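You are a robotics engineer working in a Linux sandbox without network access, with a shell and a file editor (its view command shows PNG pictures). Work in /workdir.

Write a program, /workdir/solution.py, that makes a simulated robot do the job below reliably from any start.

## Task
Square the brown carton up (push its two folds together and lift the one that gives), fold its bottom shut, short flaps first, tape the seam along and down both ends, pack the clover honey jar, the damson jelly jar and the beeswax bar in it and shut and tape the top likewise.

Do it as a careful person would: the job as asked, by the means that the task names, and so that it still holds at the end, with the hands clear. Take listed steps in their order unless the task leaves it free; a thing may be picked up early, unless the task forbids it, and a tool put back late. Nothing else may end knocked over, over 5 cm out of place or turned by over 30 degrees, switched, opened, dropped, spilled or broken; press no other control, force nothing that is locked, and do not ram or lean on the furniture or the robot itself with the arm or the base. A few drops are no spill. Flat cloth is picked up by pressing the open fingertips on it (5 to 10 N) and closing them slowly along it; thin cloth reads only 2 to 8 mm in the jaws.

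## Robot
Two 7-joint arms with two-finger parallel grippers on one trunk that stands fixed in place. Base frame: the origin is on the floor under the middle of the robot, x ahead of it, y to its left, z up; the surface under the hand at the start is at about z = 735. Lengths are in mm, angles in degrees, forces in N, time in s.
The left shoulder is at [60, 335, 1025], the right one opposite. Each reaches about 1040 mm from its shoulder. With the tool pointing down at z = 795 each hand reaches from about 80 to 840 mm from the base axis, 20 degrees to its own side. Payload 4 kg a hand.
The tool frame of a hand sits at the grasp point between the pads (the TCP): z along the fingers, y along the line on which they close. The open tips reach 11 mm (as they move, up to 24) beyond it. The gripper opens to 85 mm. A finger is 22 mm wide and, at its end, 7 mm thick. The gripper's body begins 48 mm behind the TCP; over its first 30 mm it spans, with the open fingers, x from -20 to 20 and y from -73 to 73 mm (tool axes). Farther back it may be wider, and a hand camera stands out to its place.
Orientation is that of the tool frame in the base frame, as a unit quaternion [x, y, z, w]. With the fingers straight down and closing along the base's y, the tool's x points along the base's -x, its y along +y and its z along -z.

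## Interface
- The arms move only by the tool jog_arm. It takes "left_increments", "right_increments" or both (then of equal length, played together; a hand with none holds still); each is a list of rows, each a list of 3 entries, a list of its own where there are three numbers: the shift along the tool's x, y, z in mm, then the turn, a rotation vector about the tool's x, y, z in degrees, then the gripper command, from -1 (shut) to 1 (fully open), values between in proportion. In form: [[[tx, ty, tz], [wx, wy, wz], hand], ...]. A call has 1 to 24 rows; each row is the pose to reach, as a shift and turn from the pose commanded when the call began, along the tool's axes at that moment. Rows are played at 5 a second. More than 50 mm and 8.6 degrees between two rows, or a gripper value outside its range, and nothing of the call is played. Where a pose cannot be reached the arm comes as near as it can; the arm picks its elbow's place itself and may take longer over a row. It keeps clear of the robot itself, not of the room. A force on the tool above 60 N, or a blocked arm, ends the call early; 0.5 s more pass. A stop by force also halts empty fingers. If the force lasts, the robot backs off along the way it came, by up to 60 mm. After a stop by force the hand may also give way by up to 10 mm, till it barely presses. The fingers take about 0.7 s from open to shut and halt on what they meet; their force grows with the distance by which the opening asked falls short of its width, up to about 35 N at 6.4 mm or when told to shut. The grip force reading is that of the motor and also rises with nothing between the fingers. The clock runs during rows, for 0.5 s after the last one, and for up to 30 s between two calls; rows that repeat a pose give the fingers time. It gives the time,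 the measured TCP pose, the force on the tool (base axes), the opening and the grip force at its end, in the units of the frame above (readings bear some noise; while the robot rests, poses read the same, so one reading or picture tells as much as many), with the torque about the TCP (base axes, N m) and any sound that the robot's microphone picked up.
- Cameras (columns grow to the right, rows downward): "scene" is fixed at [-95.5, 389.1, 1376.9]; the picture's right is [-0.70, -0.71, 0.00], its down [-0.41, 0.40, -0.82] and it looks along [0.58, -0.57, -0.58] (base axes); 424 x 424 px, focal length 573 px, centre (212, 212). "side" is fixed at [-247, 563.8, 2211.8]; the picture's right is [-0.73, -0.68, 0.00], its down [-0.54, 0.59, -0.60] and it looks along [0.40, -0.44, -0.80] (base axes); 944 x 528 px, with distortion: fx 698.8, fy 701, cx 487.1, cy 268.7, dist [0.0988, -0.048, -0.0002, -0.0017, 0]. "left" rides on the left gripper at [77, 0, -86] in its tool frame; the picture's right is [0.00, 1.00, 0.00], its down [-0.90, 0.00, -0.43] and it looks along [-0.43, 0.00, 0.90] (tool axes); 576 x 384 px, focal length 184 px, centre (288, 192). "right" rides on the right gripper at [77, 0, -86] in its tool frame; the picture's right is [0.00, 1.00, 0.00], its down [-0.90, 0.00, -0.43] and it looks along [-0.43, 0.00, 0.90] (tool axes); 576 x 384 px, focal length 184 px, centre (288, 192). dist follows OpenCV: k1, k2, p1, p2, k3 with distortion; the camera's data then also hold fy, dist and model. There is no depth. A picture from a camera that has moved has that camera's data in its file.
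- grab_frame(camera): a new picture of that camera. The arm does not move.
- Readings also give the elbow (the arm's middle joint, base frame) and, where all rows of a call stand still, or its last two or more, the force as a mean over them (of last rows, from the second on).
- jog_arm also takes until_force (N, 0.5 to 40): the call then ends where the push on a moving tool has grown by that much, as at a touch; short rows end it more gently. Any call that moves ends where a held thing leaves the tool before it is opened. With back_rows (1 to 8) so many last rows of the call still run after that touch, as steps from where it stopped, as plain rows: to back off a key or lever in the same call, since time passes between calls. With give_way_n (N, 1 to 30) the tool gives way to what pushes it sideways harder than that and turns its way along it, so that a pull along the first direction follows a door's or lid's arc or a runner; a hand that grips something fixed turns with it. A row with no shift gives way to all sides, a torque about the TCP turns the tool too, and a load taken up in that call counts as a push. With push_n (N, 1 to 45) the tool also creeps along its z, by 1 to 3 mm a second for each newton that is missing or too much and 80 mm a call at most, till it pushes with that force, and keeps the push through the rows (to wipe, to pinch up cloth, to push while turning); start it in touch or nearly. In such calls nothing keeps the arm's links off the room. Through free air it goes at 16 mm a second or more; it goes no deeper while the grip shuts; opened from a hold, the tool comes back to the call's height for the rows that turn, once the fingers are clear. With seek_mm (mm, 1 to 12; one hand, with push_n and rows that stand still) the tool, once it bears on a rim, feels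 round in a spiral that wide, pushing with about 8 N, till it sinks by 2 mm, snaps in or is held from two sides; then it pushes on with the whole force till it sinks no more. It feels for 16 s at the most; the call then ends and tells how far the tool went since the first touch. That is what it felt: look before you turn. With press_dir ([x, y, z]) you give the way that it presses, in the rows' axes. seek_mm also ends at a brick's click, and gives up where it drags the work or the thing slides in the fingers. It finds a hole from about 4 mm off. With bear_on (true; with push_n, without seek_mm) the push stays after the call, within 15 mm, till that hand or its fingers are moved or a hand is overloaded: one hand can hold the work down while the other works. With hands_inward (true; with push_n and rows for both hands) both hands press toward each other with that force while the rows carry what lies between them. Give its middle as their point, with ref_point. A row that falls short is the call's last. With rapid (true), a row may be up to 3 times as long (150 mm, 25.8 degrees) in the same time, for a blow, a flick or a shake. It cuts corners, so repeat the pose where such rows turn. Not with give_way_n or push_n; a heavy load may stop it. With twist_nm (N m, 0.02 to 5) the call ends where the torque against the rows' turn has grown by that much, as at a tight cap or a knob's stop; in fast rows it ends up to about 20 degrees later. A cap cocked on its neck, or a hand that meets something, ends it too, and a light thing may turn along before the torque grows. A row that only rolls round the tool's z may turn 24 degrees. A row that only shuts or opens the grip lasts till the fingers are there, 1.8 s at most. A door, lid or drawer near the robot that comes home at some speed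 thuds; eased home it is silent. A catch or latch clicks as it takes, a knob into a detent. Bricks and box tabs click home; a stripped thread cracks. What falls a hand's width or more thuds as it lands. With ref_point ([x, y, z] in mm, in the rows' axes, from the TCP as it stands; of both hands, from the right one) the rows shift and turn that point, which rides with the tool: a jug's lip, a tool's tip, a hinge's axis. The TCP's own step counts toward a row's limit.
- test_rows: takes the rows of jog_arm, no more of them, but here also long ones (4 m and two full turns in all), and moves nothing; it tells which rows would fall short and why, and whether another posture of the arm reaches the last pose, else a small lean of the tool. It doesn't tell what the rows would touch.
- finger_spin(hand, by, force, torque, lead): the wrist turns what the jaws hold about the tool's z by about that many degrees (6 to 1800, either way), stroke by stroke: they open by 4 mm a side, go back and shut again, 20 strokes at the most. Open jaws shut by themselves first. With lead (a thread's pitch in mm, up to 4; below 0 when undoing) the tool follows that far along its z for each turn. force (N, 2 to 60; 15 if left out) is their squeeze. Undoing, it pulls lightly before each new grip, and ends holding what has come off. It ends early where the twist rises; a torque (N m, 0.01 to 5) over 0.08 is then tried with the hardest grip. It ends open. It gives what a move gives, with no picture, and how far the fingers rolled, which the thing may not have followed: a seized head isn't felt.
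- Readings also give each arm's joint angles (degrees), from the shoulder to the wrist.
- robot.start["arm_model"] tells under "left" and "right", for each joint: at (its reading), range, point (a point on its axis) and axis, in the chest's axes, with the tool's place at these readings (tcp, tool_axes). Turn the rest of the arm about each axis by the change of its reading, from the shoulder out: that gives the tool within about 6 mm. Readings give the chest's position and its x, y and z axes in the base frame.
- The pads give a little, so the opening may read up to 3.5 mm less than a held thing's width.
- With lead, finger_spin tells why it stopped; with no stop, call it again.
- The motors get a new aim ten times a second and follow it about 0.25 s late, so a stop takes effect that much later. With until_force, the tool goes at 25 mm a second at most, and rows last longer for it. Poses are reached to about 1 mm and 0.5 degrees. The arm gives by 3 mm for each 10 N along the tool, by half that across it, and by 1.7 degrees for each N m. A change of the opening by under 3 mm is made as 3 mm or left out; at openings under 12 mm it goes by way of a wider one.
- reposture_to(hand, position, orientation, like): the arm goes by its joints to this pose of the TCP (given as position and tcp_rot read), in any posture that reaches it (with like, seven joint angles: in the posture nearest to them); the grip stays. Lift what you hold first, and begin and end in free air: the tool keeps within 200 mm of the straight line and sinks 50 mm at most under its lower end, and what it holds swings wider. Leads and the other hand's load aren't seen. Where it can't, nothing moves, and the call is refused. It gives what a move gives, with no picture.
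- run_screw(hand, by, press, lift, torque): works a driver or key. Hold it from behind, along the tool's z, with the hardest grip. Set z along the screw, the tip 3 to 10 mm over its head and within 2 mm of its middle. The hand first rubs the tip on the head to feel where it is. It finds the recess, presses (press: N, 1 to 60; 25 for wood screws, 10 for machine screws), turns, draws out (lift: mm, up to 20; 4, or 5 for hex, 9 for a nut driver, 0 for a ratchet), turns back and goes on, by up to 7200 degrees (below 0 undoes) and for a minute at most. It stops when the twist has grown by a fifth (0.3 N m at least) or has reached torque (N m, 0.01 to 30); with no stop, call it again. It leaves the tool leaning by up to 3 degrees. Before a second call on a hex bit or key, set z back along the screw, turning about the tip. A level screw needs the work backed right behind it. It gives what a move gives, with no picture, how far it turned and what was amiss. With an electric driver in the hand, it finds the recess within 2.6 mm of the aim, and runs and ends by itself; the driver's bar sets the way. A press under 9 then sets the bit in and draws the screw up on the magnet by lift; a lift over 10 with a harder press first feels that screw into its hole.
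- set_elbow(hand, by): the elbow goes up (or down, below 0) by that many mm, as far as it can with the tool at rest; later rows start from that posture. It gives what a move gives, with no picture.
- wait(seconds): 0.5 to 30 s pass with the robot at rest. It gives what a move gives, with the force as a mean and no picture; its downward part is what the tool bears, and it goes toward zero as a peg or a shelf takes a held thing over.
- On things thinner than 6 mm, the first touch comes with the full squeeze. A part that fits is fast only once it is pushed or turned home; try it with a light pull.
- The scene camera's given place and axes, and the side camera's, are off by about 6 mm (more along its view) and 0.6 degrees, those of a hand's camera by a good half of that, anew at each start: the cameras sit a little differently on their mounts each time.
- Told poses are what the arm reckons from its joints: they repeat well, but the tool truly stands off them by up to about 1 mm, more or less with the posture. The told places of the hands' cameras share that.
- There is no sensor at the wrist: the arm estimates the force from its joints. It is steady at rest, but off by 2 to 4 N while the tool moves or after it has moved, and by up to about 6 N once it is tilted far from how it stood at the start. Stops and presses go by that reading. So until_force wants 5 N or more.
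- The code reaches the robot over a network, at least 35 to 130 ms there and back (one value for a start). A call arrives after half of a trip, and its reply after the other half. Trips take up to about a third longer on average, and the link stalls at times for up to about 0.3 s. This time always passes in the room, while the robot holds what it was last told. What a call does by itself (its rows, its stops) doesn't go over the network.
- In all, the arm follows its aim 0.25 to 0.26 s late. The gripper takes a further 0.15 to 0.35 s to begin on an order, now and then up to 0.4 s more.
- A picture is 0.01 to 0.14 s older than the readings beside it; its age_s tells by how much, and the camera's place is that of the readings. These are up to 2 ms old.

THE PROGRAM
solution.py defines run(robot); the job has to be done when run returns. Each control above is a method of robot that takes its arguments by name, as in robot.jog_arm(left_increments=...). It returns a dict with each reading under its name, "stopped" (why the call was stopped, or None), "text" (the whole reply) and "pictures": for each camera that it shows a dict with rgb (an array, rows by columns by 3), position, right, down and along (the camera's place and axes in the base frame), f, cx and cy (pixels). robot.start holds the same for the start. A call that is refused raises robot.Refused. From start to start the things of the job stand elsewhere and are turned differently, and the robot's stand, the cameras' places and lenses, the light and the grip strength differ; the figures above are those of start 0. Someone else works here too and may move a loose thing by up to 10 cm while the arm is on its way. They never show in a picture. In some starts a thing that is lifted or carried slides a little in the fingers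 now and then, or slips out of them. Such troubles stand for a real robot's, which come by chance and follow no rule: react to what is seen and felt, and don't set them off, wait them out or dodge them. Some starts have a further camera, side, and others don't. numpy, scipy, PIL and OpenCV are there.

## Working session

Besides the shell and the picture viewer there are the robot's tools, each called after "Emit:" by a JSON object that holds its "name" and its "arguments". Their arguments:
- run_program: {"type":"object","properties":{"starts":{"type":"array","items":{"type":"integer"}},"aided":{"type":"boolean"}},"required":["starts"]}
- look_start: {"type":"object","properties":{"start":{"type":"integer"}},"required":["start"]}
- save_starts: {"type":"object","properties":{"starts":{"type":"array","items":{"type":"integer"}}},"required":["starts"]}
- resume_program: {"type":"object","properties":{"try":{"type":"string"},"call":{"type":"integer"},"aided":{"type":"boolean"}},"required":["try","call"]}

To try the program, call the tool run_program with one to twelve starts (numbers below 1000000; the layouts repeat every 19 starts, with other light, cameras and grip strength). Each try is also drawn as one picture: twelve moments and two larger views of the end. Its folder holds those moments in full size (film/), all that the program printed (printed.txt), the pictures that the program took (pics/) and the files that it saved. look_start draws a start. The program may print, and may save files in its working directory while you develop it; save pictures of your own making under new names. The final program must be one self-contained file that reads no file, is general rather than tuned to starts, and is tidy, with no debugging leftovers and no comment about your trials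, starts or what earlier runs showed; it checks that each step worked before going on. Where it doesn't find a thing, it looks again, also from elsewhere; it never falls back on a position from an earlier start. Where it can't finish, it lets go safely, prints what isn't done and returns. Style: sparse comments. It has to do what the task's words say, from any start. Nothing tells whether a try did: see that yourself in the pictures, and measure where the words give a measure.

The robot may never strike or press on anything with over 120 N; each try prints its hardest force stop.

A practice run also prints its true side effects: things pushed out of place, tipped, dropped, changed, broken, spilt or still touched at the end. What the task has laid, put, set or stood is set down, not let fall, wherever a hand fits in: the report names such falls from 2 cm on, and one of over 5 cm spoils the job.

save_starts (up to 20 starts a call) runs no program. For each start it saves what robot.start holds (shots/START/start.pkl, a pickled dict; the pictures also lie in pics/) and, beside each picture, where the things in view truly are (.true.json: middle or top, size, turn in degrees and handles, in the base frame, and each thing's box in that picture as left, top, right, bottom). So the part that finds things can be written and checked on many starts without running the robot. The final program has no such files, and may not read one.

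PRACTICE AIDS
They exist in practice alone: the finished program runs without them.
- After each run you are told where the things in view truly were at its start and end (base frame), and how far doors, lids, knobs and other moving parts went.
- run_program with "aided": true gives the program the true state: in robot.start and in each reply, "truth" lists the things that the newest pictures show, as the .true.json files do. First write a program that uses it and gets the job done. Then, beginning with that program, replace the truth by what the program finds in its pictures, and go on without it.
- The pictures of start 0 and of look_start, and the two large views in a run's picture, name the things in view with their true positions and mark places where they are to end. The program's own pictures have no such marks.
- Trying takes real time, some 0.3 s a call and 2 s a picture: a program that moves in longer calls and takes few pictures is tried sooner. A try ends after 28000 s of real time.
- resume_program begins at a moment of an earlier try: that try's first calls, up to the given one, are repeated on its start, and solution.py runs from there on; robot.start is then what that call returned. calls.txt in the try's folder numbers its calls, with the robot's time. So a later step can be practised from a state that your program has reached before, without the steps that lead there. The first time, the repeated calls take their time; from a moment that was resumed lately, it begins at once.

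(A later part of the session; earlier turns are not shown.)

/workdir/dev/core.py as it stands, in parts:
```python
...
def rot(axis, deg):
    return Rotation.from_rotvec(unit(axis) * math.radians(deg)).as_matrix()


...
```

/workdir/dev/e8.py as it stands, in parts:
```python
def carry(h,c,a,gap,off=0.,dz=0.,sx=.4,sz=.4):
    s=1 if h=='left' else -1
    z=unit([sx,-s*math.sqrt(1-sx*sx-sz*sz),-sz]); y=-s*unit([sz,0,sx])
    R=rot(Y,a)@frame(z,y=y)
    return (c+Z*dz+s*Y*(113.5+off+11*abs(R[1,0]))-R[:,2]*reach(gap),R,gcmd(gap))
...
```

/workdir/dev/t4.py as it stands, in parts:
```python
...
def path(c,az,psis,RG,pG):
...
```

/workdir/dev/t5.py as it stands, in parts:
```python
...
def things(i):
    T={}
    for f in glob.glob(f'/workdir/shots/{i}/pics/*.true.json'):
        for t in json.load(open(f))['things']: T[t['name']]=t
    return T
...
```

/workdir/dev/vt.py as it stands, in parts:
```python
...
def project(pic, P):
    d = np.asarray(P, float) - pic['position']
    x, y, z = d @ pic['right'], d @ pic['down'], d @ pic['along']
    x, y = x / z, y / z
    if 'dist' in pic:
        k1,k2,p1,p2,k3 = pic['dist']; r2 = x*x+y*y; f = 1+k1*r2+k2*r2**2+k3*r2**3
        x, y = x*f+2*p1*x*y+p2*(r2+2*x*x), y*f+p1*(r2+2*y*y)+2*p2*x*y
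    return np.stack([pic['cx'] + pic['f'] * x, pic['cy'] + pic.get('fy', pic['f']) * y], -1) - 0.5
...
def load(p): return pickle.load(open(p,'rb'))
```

View /workdir/v/a.png

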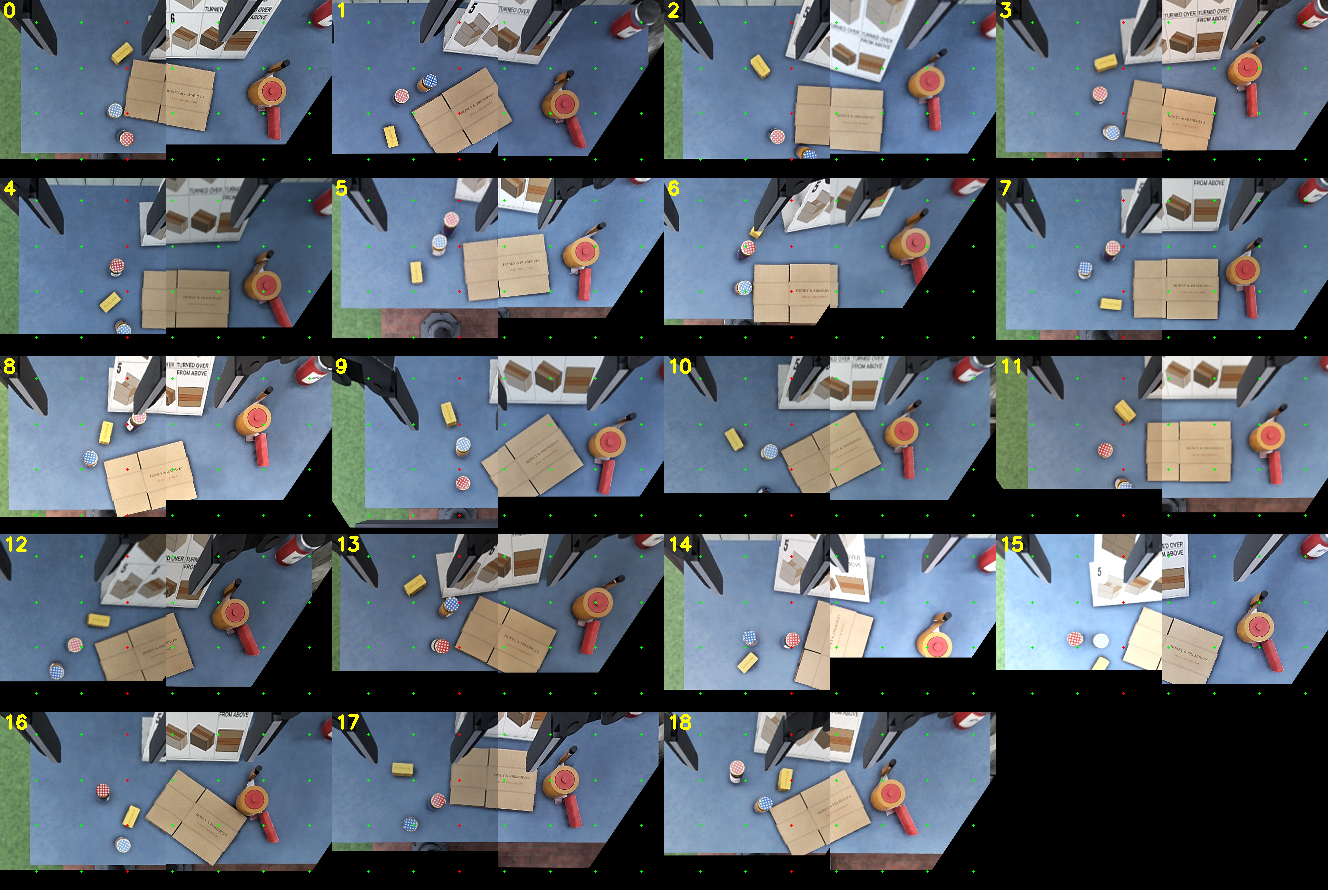

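```bash
cd /workdir/dev
cat > t8.py <<'E'
import sys,pickle; sys.path.insert(0,'.')
from t5 import things
from vt import *
def col(p,P,r=2):
    uv=project(p,np.array(P,float)); u,v=int(round(uv[0])),int(round(uv[1]))
    if not(r<=u<576-r and r<=v<384-r): return '   -  -  - '
    return '%3d %3d %3d'%tuple(p['rgb'][v-r:v+r+1,u-r:u+r+1].reshape(-1,3).mean(0))
print('    table         carton        clover        damson        bar       | R table      carton       roll          hub          handle')
for i in range(19):
    T=things(i); S=pickle.load(open(f'/workdir/shots/{i}/start.pkl','rb'))
    l,r=S['pictures']['left'],S['pictures']['right']
    for p in (l,r):
        for k in ('position','right','down','along'): p[k]=np.array(p[k])
    c=T.get('brown carton',{'centre':[440,-200,737]})['centre']
    o=[col(l,[450,380,735]),col(l,[c[0]-20,c[1]+30,745])]+[col(l,T[k]['centre'][:2]+[z]) for k,z in(('clover honey jar',801),('damson jelly jar',801),('beeswax bar',759))]+[col(r,[560,-700,735]),col(r,[c[0]+20,c[1]-60,745])]
    g=T.get('red tape gun')
    if g:
        G=rot(Z,g['yaw']); o+=[col(r,np.array(g['centre'])+G@d,1) for d in ([38,56,25],[38,35,25],[-60,-16,15])]
    print('%2d'%i,' | '.join(o))
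print({k:v for k,v in things(7).items() if k in('clover honey jar','beeswax bar','carton leaflet')})
print({k:v for k,v in S['pictures']['left'].items() if k!='rgb'})
E
python t8.py
```

```text
    table         carton        clover        damson        bar       | R table      carton       roll          hub          handle
 0 104 128 156 | 162 139 109 | 149 174 207 | 214 157 159 | 202 176  84 |  76  93 118 | 186 161 128
 1  92 116 156 | 184 156 129 | 101 135 190 | 217 158 167 | 229 199 103 |  74  92 125 | 162 140 117
 2 122 148 182 | 184 161 131 | 137 169 215 | 223 164 171 | 224 197 101 |  84 108 146 | 198 180 152
 3 112 135 167 | 181 154 122 | 179 200 233 | 229 168 172 | 223 197  98 |  91 104 125 | 209 171 133
 4 110 139 175 | 166 149 122 | 136 169 213 | 193 117 121 | 206 187  99 |  61  81 105 | 145 128 102 | 153 114  64 | 156  65  67 | 157  61  62
 5 139 167 201 | 198 177 152 | 188 206 237 | 229 178 189 | 238 213 131 | 109 142 184 | 196 178 151
 6 127 156 192 | 208 184 154 | 163 192 231 | 225 165 171 |  83  87  96 |    -  -  -  | 184 167 140
 7 119 148 183 | 184 165 135 | 150 177 222 | 216 161 168 | 224 203 109 |  79  99 127 | 188 167 137 | 176 127  66 | 176  66  67 | 192  79  81
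 8 148 170 199 | 237 208 166 | 158 187 226 | 228 186 189 | 250 234 123 | 117 135 160 | 229 199 158 | 203 108  82 | 195  68  66 | 158 119 132
 9 125 153 188 | 185 165 139 | 171 196 227 | 216 147 154 | 218 195 104 | 193 146 102 | 172 154 130 | 174 130  75 | 183  78  79 | 177  65  71
10 104 127 154 | 166 147 117 | 152 176 208 |    -  -  -  | 194 176  94 |  99 123 150 | 192 173 139 | 193 146  79 | 192  80  79 | 191  84  84
11 125 143 164 | 187 157 121 |    -  -  -  | 217 139 136 | 218 186  93 | 225 174 109 | 212 186 147
12  87 112 144 | 159 139 109 | 111 143 194 | 201 147 153 | 200 177  87 |  78  97 121 | 164 139 107 | 167 120  76 | 156  62  63 | 163  69  70
13 101 120 146 | 161 133 102 | 116 142 190 | 182  74  71 | 196 166  78 |  76  91 110 | 168 141 107 | 154 105  58 | 170  79  75 | 178  64  62
14 157 176 202 | 215 192 166 | 136 171 216 | 226 145 146 | 238 213 133 | 126 152 192 |    -  -  -  | 248 197 114 | 253 132 134 |    -  -  - 
15 190 228 254 | 254 250 220 | 245 254 254 | 244 179 179 | 254 254 183 |  98 122 162 | 202 186 169
16 116 145 177 | 182 159 126 | 168 195 229 | 186 114 112 | 233 209 111 |  82 104 133 | 176 153 122 | 173 121  59 | 174  65  65 | 186  74  75
17 107 130 159 | 143 127 105 |  80 118 171 | 183 124 130 | 186 170  97 |  98 123 157 | 190 168 141
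18 125 152 182 | 202 179 147 | 133 170 217 | 229 178 184 | 235 210 116 | 124 151 182 | 222 197 163
{'clover honey jar': {'name': 'clover honey jar', 'centre': [482.0, 173.0, 768.0], 'size': [54.0, 54.0, 66.0], 'yaw': -95.0, 'tilt': 0, 'foot_top_z': [735.0, 801.0], 'box': [272, 156, 297, 187]}, 'beeswax bar': {'name': 'beeswax bar', 'centre': [346.0, 61.0, 747.0], 'size': [85.0, 42.0, 24.0], 'yaw': 84.0, 'tilt': 0, 'foot_top_z': [735.0, 759.0], 'box': [206, 89, 252, 117]}, 'carton leaflet': {'name': 'carton leaflet', 'centre': [759.0, -200.0, 868.0], 'size': [420.0, 193.0, 265.0], 'yaw': -90.0, 'tilt': 0, 'foot_top_z': [735.0, 1000.0], 'box': [0, 228, 236, 378]}}
{'position': array([ 401.7,  255.2, 1082.8]), 'right': array([0., 1., 0.]), 'down': array([ 0.9, -0. ,  0.4]), 'along': array([ 0.4,  0. , -0.9]), 'f': 184.5, 'cx': 288.0, 'cy': 192.0, 'age_s': 0.038}
```

```bash
cd /workdir; ls; ls dev
```

```text
__pycache__
dev
pics
runs
shots
solution.py
start0
v
core.py
dbg.py
e1.py
e10.py
e11.py
e12.py
e13.py
e14.py
e15.py
e16.py
e17.py
e18.py
e2.py
e2b.py
e3.py
e3b.py
e4.py
e5.py
e6.py
e7.py
e8.py
e9.py
ex.py
job.py
kin.py
kinlib.py
lib0.py
mk.sh
mont.py
r1.py
r2.py
r3.py
r4.py
t1.py
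t2.py
t3.py
t4.py
t5.py
t6.py
t7.py
t8.py
vt.py
```

```bash
cd /workdir; cat dev/core.py
```

```text
import math

import cv2
import numpy as np
from scipy.optimize import least_squares, minimize
from scipy.spatial.transform import Rotation

X, Y, Z = np.eye(3)
LEFT, RIGHT = 'left', 'right'
HANDS = (LEFT, RIGHT)
SIDE = {LEFT: 1, RIGHT: -1}
DOWN = np.diag([-1., 1., -1.])
TABLE = 735.


class Trouble(Exception):
    """A step did not go as it should."""


def sin(deg):
    return math.sin(math.radians(deg))


def cos(deg):
    return math.cos(math.radians(deg))


def norm(v):
    return float(np.linalg.norm(v))


def unit(v):
    return np.asarray(v, float) / norm(v)


def wrap(deg, period=360.):
    return (deg + period / 2) % period - period / 2


def heading(deg):
    return np.array([cos(deg), sin(deg), 0.])


def bearing(v):
    return math.degrees(math.atan2(v[1], v[0]))


def rot(axis, deg):
    return Rotation.from_rotvec(unit(axis) * math.radians(deg)).as_matrix()


def angle_between(Ra, Rb):
    return math.degrees(Rotation.from_matrix(Ra.T @ Rb).magnitude())


def tool(turn, lean=0., toward=0.):
    """Fingers down, turned about the vertical, with the wrist leaning toward a bearing."""
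    return rot(np.cross(Z, heading(toward)), lean) @ rot(Z, turn) @ DOWN


def swing_and_turn(R, side):
    """Splits an orientation into lean and turn, the turn taken within the wrist's range."""
    axis = np.cross(-Z, R[:, 2])
    swing = axis / max(norm(axis), 1e-9) * math.atan2(norm(axis), -R[2, 2])
    x = Rotation.from_rotvec(-swing).apply(R[:, 0])
    return swing, side * (wrap(side * bearing(-x) - 120) + 120)


def tip_length(gap):
    return 24.3 - 54 * (1 - math.sqrt(1 - ((gap / 2 - 5) / 57.15) ** 2))


class Pose:
    """A hand's place, orientation and opening; None keeps what was."""

    def __init__(self, p=None, R=None, gap=None):
        self.p = None if p is None else np.array(p, float)
        self.R, self.gap = R, gap

    def after(self, last):
        return Pose(*(b if a is None else a for a, b in zip((self.p, self.R, self.gap), (last.p, last.R, last.gap))))

    def shifted(self, by):
        return Pose(self.p + by, self.R, self.gap)


def tip_at(point, R, gap=0.):
    return Pose(point - R[:, 2] * tip_length(gap), R, gap)


def wrist_reach(h, pose):
    return norm(pose.p - 309.5 * pose.R[:, 2] - (60, SIDE[h] * 335, 1025))


class Frame:
    """A place and yaw on the table: x points away from the robot, y to its left, z is the height."""

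    def __init__(self, x, y, yaw):
        self.x, self.y, self.yaw = float(x), float(y), float(yaw)
        self.R = rot(Z, yaw)
        self.origin = np.array([x, y, 0.])

    def __call__(self, x, y, z=0.):
        return self.origin + self.R @ (x, y, z)

    def local(self, p):
        return (np.asarray(p) - self.origin[:np.shape(p)[-1]]) @ self.R[:np.shape(p)[-1], :np.shape(p)[-1]]

    def tool(self, turn, lean=0., toward=0.):
        return tool(turn + self.yaw, lean, toward + self.yaw)

    def toward(self, other, k):
        return Frame(self.x + (other.x - self.x) * k, self.y + (other.y - self.y) * k,
                     self.yaw + (other.yaw - self.yaw) * k)


class Arms:
    """Moves the hands to poses in the base frame and keeps the last readings."""

    def __init__(self, robot):
        self.robot = robot
        self.reading = robot.start
        self.sounds = []
        self.aim = {h: Pose(self.position(h), self.orientation(h), min(85., self.gap(h))) for h in HANDS}

    def position(self, h):
        return np.array(self.reading[h + '_position'], float)

    def orientation(self, h):
        return Rotation.from_quat(self.reading[h + '_tcp_rot']).as_matrix()

    def force(self, h):
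        return np.array(self.reading[h + '_force'], float)

    def torque(self, h):
        return np.array(self.reading[h + '_torque'], float)

    def gap(self, h):
        return self.reading[h + '_finger_gap']

    def lag(self, h):
        """How far the hand is held off its aim."""
        return self.position(h) - self.aim[h].p

    def settle(self, h):
        self.aim[h] = Pose(self.position(h), self.orientation(h), self.aim[h].gap)

    def note(self, reply):
        self.reading = reply
        for line in reply['text'].split('\n'):
            if line.startswith('heard:'):
                self.sounds += [word.strip() for word in line[6:].split(',')]

    def wait(self, seconds):
        self.note(self.robot.wait(seconds=seconds))

    def row(self, h, pose):
        aim = self.aim[h]
        turn = np.degrees(Rotation.from_matrix(aim.R.T @ pose.R).as_rotvec())
        return [(aim.R.T @ (pose.p - aim.p)).tolist(), turn.tolist(), pose.gap / 42.5 - 1]

    def play(self, tracks, **options):
        """Plays equally long lists of poses; returns why it ended early, or None."""
        count = len(next(iter(tracks.values())))
        size = math.ceil(count / math.ceil(count / 24))
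        for i in range(0, count, size):
            part = {h: track[i:i + size] for h, track in tracks.items()}
            rows = {h + '_increments': [self.row(h, pose) for pose in part[h]] for h in part}
            self.note(self.robot.jog_arm(**rows, **options))
            self.aim.update({h: part[h][-1] for h in part})
            if self.reading['stopped']:
                for h in HANDS:
                    self.settle(h)
                return self.reading['stopped']
            for h in part:
                off = norm(self.lag(h)) + 3 * angle_between(self.aim[h].R, self.orientation(h))
                if h + ' hand out of reach' in self.reading['text'] and off > 8:
                    self.settle(h)
                    return f'the {h} hand is out of reach'
        return None

    def tracks(self, ways, step, turn):
        """Rows through the given poses, the hands keeping time with each other."""
        last = {h: self.aim[h] for h in ways}
        tracks = {h: [] for h in ways}
        for i in range(max(map(len, ways.values()))):
            goal = {h: way[min(i, len(way) - 1)].after(last[h]) for h, way in ways.items()}
            ends, count = {}, 1
            for h in ways:
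                (s0, t0), (s1, t1) = ends[h] = [swing_and_turn(q.R, SIDE[h]) for q in (last[h], goal[h])]
                if angle_between(last[h].R, goal[h].R) < 45:
                    t1 = t0 + wrap(t1 - t0)
                    ends[h][1] = s1, t1
                sweep = math.degrees(norm(s1 - s0)) + abs(t1 - t0)
                count = max(count, math.ceil(norm(goal[h].p - last[h].p) / step), math.ceil(sweep / turn))
            for h in ways:
                (s0, t0), (s1, t1) = ends[h]
                for k in np.arange(1, count + 1) / count:
                    R = Rotation.from_rotvec(s0 + (s1 - s0) * k).as_matrix() @ tool(t0 + (t1 - t0) * k)
                    tracks[h].append(Pose(last[h].p + (goal[h].p - last[h].p) * k, R, goal[h].gap))
            last = goal
        return tracks

    def attempt(self, ways, step=35., turn=8., **options):
        return self.play(self.tracks(ways, step, turn), **options)

    def move(self, ways, **options):
        stopped = self.attempt(ways, **options)
        if stopped:
            raise Trouble(stopped)

    def go(self, h, *way, **options):
        self.move({h: way}, **options)

    def both(self, pose, *args, **options):
        """Both hands go through pose(hand, *a) for each a."""
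        self.move({h: [pose(h, *a) for a in args] for h in HANDS}, **options)

    def shift(self, h, by, **options):
        self.go(h, self.aim[h].shifted(by), **options)

    def touch(self, h, by, force=6.):
        """Moves on until the hand meets something; tells whether it did."""
        return bool(self.attempt({h: [self.aim[h].shifted(by)]}, step=3., until_force=force))

    def grip(self, gaps):
        self.move({h: [Pose(gap=gap)] * 6 for h, gap in gaps.items()})
```

```bash
cd /workdir; cat dev/job.py
```

```text
# The carton, measured from the middle of its walls.
HALF_LENGTH, HALF_WIDTH, CARD = 110., 75., 3.5
SHORT_HINGE, LONG_HINGE, SHORT_FLAP, LONG_FLAP = 47., 50.5, 76., 77.
END = HALF_LENGTH + CARD
LID = LONG_HINGE + CARD / 2
ON_FLAPS, ON_SIDE, UPRIGHT = TABLE + 126.5, TABLE + HALF_WIDTH + CARD, TABLE + 52.5
WORK_YAW = 25.

# The tape gun: x from handle to roller, y toward the roll, z off its side plate.
ROLL = (38., 11.)
ROLLER, ROLLER_RADIUS = np.array([141., -50., 0.]), 13.
GUN_GRIP, GUN_LEAN, GUN_HEIGHT = np.array([-44., -16., 0.]), 45., TABLE + 29
TAIL = 56.


class Job:
    def __init__(self, robot):
        self.arms = Arms(robot)

    def lift_hands(self, height):
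        arms = self.arms
        ways = {h: [arms.aim[h].shifted(Z * (height - arms.aim[h].p[2]))] for h in HANDS if arms.aim[h].p[2] < height}
        if ways:
            arms.move(ways)

    def drag_flat(self, path):
        """Slides the flat carton along a list of frames under two fingertips."""
        arms = self.arms
        spots = {LEFT: 45., RIGHT: -195.}

        def on(h, frame, z):
            return tip_at(frame(0, spots[h], z), tool(SIDE[h] * 90, 10, SIDE[h] * 90))
        arms.both(on, (path[0], TABLE + 110), (path[0], TABLE + 20))
        arms.both(on, (path[0], TABLE + 7), step=3)
        arms.both(on, *[(frame, TABLE + 7) for frame in path], step=12, turn=4)
        arms.both(on, (path[-1], TABLE + 30), step=8)

    def open_tube(self, flat):
        """Pushes the two folds together and swings the right one up until the walls stand square."""
        arms = self.arms
        fold = {LEFT: HALF_LENGTH, RIGHT: -HALF_LENGTH - 2 * HALF_WIDTH}

        def finger(h, y, z, lean=10):
            return tip_at(flat(0, y, z), flat.tool(0, lean, 90 * SIDE[h]))

        def tip(h):
            return flat.local(arms.position(h) + arms.orientation(h)[:, 2] * tip_length(0))
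        arms.both(lambda h, z: finger(h, fold[h] + SIDE[h] * 17, z), (TABLE + 60,), (TABLE + 8,))
        level = {}
        for h, above in ((LEFT, .3), (RIGHT, 7.)):
            if not arms.touch(h, -Z * 14, 5):
                raise Trouble('the table was not felt')
            level[h] = tip(h)[2] + above
        arms.both(lambda h: finger(h, fold[h] + SIDE[h] * 17, level[h]), ())
        arms.go(LEFT, finger(LEFT, fold[LEFT] + 7, level[LEFT]), step=4)
        if not arms.touch(RIGHT, flat.R @ Y * 42, 8):
            raise Trouble('the folds were not felt')
        y = {h: tip(h)[1] for h in HANDS}
        self.dbg(f'folds {y} {level}')

        def stage(h, angle, squeeze, lean):
            if h == LEFT:
                return finger(h, y[h] - squeeze * .8, level[h] + (lean - 10) * .06, lean)
            return finger(h, y[h] + squeeze + 2 * HALF_WIDTH * (cos(2) - cos(angle)),
                          level[h] + 2 * HALF_WIDTH * (sin(angle) - sin(2)))
        arms.both(stage, (2, 9, 10), step=1)
        arms.both(stage, (8, 9, 10), step=1)
        keys = np.array([(8, 9, 10), (20, 5, 10), (40, 3, 25), (65, 3, 42), (86, 3, 42)], float)
        for a, b in zip(keys, keys[1:]):
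            arms.both(stage, *np.linspace(a, b, 9)[1:])
        return Frame(*flat(0, tip(LEFT)[1] - 7 - END)[:2], flat.yaw)

    @staticmethod
    def clasp(h, frame, height, roll=0., squeeze=0., gap=85., skew=0.):
        """A hand's fingertips on an end wall, with the carton rolled about its long axis."""
        side = SIDE[h]
        R = rot(Y, -62) @ tool(side * 90, 58, side * 90)
        point = frame(0, side * (END + 11 * abs(R[1, 0]) - squeeze), height - side * skew * sin(roll))
        return tip_at(point, frame.R @ rot(Y, roll) @ R, gap)

    def clasp_tube(self, tube):
        arms = self.arms
        high = {LEFT: -28., RIGHT: 42.}
        arms.both(lambda h: self.clasp(h, tube, ON_SIDE + high[h], gap=0), (), step=8, turn=4)
        self.dbg('slid', True)
        arms.both(lambda h, k: self.clasp(h, tube, ON_SIDE + 12 * k + high[h] * (1 - k), gap=85 * k),
                  *[(k,) for k in np.linspace(0, 1, 9)[1:]])
        self.dbg('opened', True)
        arms.both(self.clasp, (tube, ON_SIDE + 6), step=3)

    def roll_over(self, start, low, goal, high, gap, skew=0.):
        """Turns the clasped carton a quarter about its long axis, near side up, and sets it down."""
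        arms = self.arms
        arms.both(self.clasp, (start, low, 0, 7, gap, skew), step=1.5)
        self.dbg('squeeze', True)
        peak = TABLE + 165
        way = []
        for k in np.linspace(0, 1, 21):
            base = low + (high - low) * k + 12
            way.append((start.toward(goal, k), base + (peak - base) * sin(180 * k) ** .6, 90 * k, 7, gap, skew))
        arms.both(self.clasp, *way, step=12)
        self.dbg('rolled', True)
        arms.both(self.clasp, (goal, high, 90, 5, gap, skew), (goal, high - 6, 90, 2, gap, skew), step=2)
        arms.both(self.clasp, (goal, high - 6, 90, -35, gap, skew), step=4)
        self.dbg('free', True)

    def square(self, box, corner, goal, height, bend=135.):
        """Takes both short flaps, works the corners past square so that they stay, and puts the carton at the goal."""
        arms = self.arms

        def pinch(h, frame, angle, z, gap):
            return Pose(frame(0, SIDE[h] * HALF_LENGTH, height + z), frame.tool(angle + 90), gap)
        self.lift_hands(height + 190)
        arms.both(pinch, (box, corner, 190, 48), (box, corner, 113, 48), step=25)
        arms.grip({h: 0. for h in HANDS})
        self.dbg('pinched', True)
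        arms.both(pinch, (goal, 90, 113, 0), (goal, bend, 113, 0), step=10, turn=4)
        self.dbg('bent', True)
        arms.wait(5)
        arms.both(pinch, (goal, 90, 113, 0), turn=4)
        arms.grip({h: 48. for h in HANDS})
        arms.both(pinch, (goal, 90, 190, 48), step=20)

    def fold_short_flaps(self, box, height, bend=150.):
        arms = self.arms

        def tip(h, angle, radius=56.):
            inward = radius * sin(angle) - 11 * np.clip((90 - angle) / 15, -1, 1)
            point = box(0, SIDE[h] * (HALF_LENGTH - inward), height + SHORT_HINGE + radius * cos(angle) + 2)
            return tip_at(point, box.tool(90, np.interp(angle, (105, 150), (22, 10)), SIDE[h] * 90))
        arms.both(lambda h: tip(h, -20).shifted(Z * 70), ())
        arms.both(tip, *[(a,) for a in np.linspace(-20, bend, 22)], step=12)
        self.dbg('deep', True)
        arms.wait(10)
        arms.both(lambda h: arms.aim[h].shifted(Z * 175), (), step=15)

    def fold_long_flaps(self, box, height):
        arms = self.arms

        def tip(h, inward, z):
            point = box(-SIDE[h] * (HALF_WIDTH - inward), 0, height + LONG_HINGE + z)
            return tip_at(point, box.tool(90 - SIDE[h] * 90, 35, SIDE[h] * 90))
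        arms.both(tip, (-32, 130), (-32, 55))
        arms.both(tip, *[(48 * sin(a) - 15 * cos(a), 48 * cos(a) + 8 * sin(a)) for a in np.linspace(10, 90, 8)], step=10)
        self.dbg('long', True)
        arms.wait(15)
        arms.both(tip, (35, 30), (20, 70), (20, 130), step=20)

    def gun_grip(self, gun, lean, z=0., gap=55.):
        return Pose(gun(*GUN_GRIP[:2], GUN_HEIGHT + z), gun.tool(180, lean, 180), gap)

    def handy(self, gun):
        """The gun's place, turned about its roll as far as it takes to grip it from behind."""
        hub = gun(*ROLL)
        for yaw in np.arange(gun.yaw, gun.yaw + 90, 5):
            turned = Frame(*(hub - rot(Z, yaw) @ (*ROLL, 0))[:2], yaw)
            if wrist_reach(RIGHT, self.gun_grip(turned, GUN_LEAN)) > 290:
                break
        return turned

    def turn_gun(self, gun, goal):
        """Moves the gun along the table, taking it from straight above."""
        arms = self.arms
        arms.go(RIGHT, self.gun_grip(gun, 0, 90), self.gun_grip(gun, 0), step=25)
        arms.grip({RIGHT: 0.})
        arms.go(RIGHT, *[self.gun_grip(gun.toward(goal, k), 0, z, 0) for k, z in ((0, 4), (1, 4), (1, 0))], step=8, turn=4)
        arms.grip({RIGHT: 55.})
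        arms.go(RIGHT, self.gun_grip(goal, 0, 90))

    def take_gun(self, gun):
        arms = self.arms
        arms.go(RIGHT, self.gun_grip(gun, GUN_LEAN, 90), self.gun_grip(gun, GUN_LEAN), step=25)
        arms.grip({RIGHT: 0.})
        self.dbg('gun', hands=[RIGHT])
        held = arms.aim[RIGHT]
        self.gun_in_hand = held.R.T @ gun.R
        self.roller_in_hand = held.R.T @ (gun(*ROLLER[:2], GUN_HEIGHT) - held.p)
        arms.shift(RIGHT, Z * 12, step=4)

    def return_gun(self, gun):
        arms = self.arms
        arms.go(RIGHT, self.gun_grip(gun, GUN_LEAN, 300, 0), self.gun_grip(gun, GUN_LEAN, 20, 0), step=25)
        arms.go(RIGHT, self.gun_grip(gun, GUN_LEAN, 0, 0), step=4)
        arms.grip({RIGHT: 55.})
        arms.go(RIGHT, self.gun_grip(gun, GUN_LEAN, 120))

    def tape(self, box, height):
        """Rolls one strip up the right end, along the seam and down the left end, and cuts it."""
        arms = self.arms
        top = height + LID

        def gun(y, z, pitch):
            R = box.R @ rot(X, pitch) @ np.column_stack([-Z, -Y, -X]) @ self.gun_in_hand.T
            return Pose(box(0, y, top + z) - R @ self.roller_in_hand, R, 0.)

        def straddle(z, gap=60.):
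            return tip_at(box(0, 78, top + 7 + z), box.tool(90, 40, 90), gap)

        def aside(z):
            return tip_at(box(58, 15, top + 6 + z), box.tool(45, 35, 45))

        def roller():
            return box.local(arms.position(RIGHT) + arms.orientation(RIGHT) @ self.roller_in_hand) - Z * top

        def lean_on_wall(side, z, pitch):
            """Presses the roller on an end wall until the arm gives by a set amount; returns the aim for it."""
            y = END + ROLLER_RADIUS + 4
            arms.go(RIGHT, gun(side * y, z, pitch), step=4)
            y -= 11
            for _ in range(4):
                arms.go(RIGHT, gun(side * y, z, pitch), step=3)
                give = side * roller()[1] - y
                show(f'give {give:.1f}')
                if 5 < give < 8:
                    return side * y
                y -= np.clip(1.2 * (6.5 - give), -5, 5)
            raise Trouble('the end wall was not felt with the roller')

        def show(tag, picture=False):
            self.dbg(f'{tag} roller {roller()}', picture, [RIGHT])
        arms.shift(RIGHT, Z * (top + 200 - arms.aim[RIGHT].p[2]), step=25)
        arms.go(LEFT, straddle(110), straddle(60))
        arms.go(LEFT, straddle(0), step=8)
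        arms.go(LEFT, straddle(-9), step=3)
        arms.go(RIGHT, gun(-190, 60, 20), step=25, turn=6)
        arms.go(RIGHT, gun(-150, 0, 20), gun(-142, -TAIL, 20), step=15)
        wall = lean_on_wall(-1, -TAIL, 20)
        arms.go(RIGHT, gun(wall, 0, 20), step=5)
        show('upA')
        arms.go(RIGHT, gun(wall, 15, 20), gun(-111, 15, 18), gun(-107, 10.5, 16), step=3, turn=3)
        arms.go(RIGHT, gun(-70, 10.5, 5), gun(-25, 10.5, 0), step=7, turn=3)
        show('half', True)
        arms.go(LEFT, straddle(-4, 68), straddle(40, 68), step=6)
        arms.go(LEFT, aside(40).shifted(box.R @ (20, 60, 0)), aside(20))
        arms.go(LEFT, aside(-10), step=4)
        arms.go(RIGHT, gun(40, 10.5, -10), gun(105, 10.5, -20), step=7, turn=3)
        arms.go(RIGHT, gun(120, 10.5, -20), gun(127, 9, -22), gun(131, 4, -28), step=3, turn=3)
        arms.go(RIGHT, gun(131, 0, -52), turn=4)
        show('edgeB', True)
        wall = lean_on_wall(1, -3, -52)
        arms.go(RIGHT, gun(wall, -TAIL, -52), step=5)
        show('wallB', True)
        for pitch in (-40, -34, -28, -22):
            arms.go(RIGHT, gun(wall, -TAIL, pitch), turn=2)
            show(f'cut{pitch}')
            if 'snap' in arms.sounds[-2:]: break
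        arms.go(RIGHT, gun(160, -TAIL, -35), gun(170, 40, -25), step=12)
        show('off', True)
        arms.go(LEFT, aside(60), step=15)
        arms.go(LEFT, Pose(box(60, 250, top + 220), box.tool(90, 20, 90)))
        arms.go(RIGHT, gun(100, 80, 0), gun(-190, 80, 10), step=25, turn=6)

    def turn_over(self, box, low, goal, high):
        """Takes the stiff carton between the hands and turns it a quarter."""
        arms = self.arms
        arms.both(self.clasp, (box, low + 150, 0, -50, 60), (box, low, 0, -25, 60), (box, low, 0, 0, 60), step=20)
        self.roll_over(box, low, goal, high, 60)
        arms.both(self.clasp, (goal, high + 150, 90, -50, 60))

    def pick(self, spot, height, width):
        arms = self.arms
        R = spot.tool(0)
        arms.go(LEFT, Pose(spot(0, 0, TABLE + 150), R, min(85, width + 28)), Pose(spot(0, 0, height + 50)))
        arms.go(LEFT, Pose(spot(0, 0, height)), step=15)
        arms.grip({LEFT: width - 6})
        self.dbg('picked', False, [LEFT])
        arms.shift(LEFT, Z * 12, step=5)

    def put_in(self, goal, width):
        arms = self.arms
        high = UPRIGHT + 200
        arms.shift(LEFT, Z * (high - arms.aim[LEFT].p[2]), step=25)
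        arms.go(LEFT, Pose(goal.p + Z * (high - goal.p[2]), goal.R), step=25)
        arms.go(LEFT, Pose(goal.p + Z * 15), step=20)
        arms.go(LEFT, Pose(goal.p), step=3)
        self.dbg('down', 'side', [LEFT])
        arms.grip({LEFT: width + 10})
        arms.shift(LEFT, Z * (high - goal.p[2]), step=20)

    def pack(self, box, bar, jars):
        self.pick(bar, TABLE + 26, 42)
        self.put_in(Pose(box(0, 52, TABLE + 38), box.tool(0, 15, -90)), 42)
        for side, jar in zip((1, -1), jars):
            self.pick(jar, TABLE + 50, 54)
            self.put_in(Pose(box(32 * side, -2, TABLE + 54), box.tool(90 - 90 * side)), 54)
```

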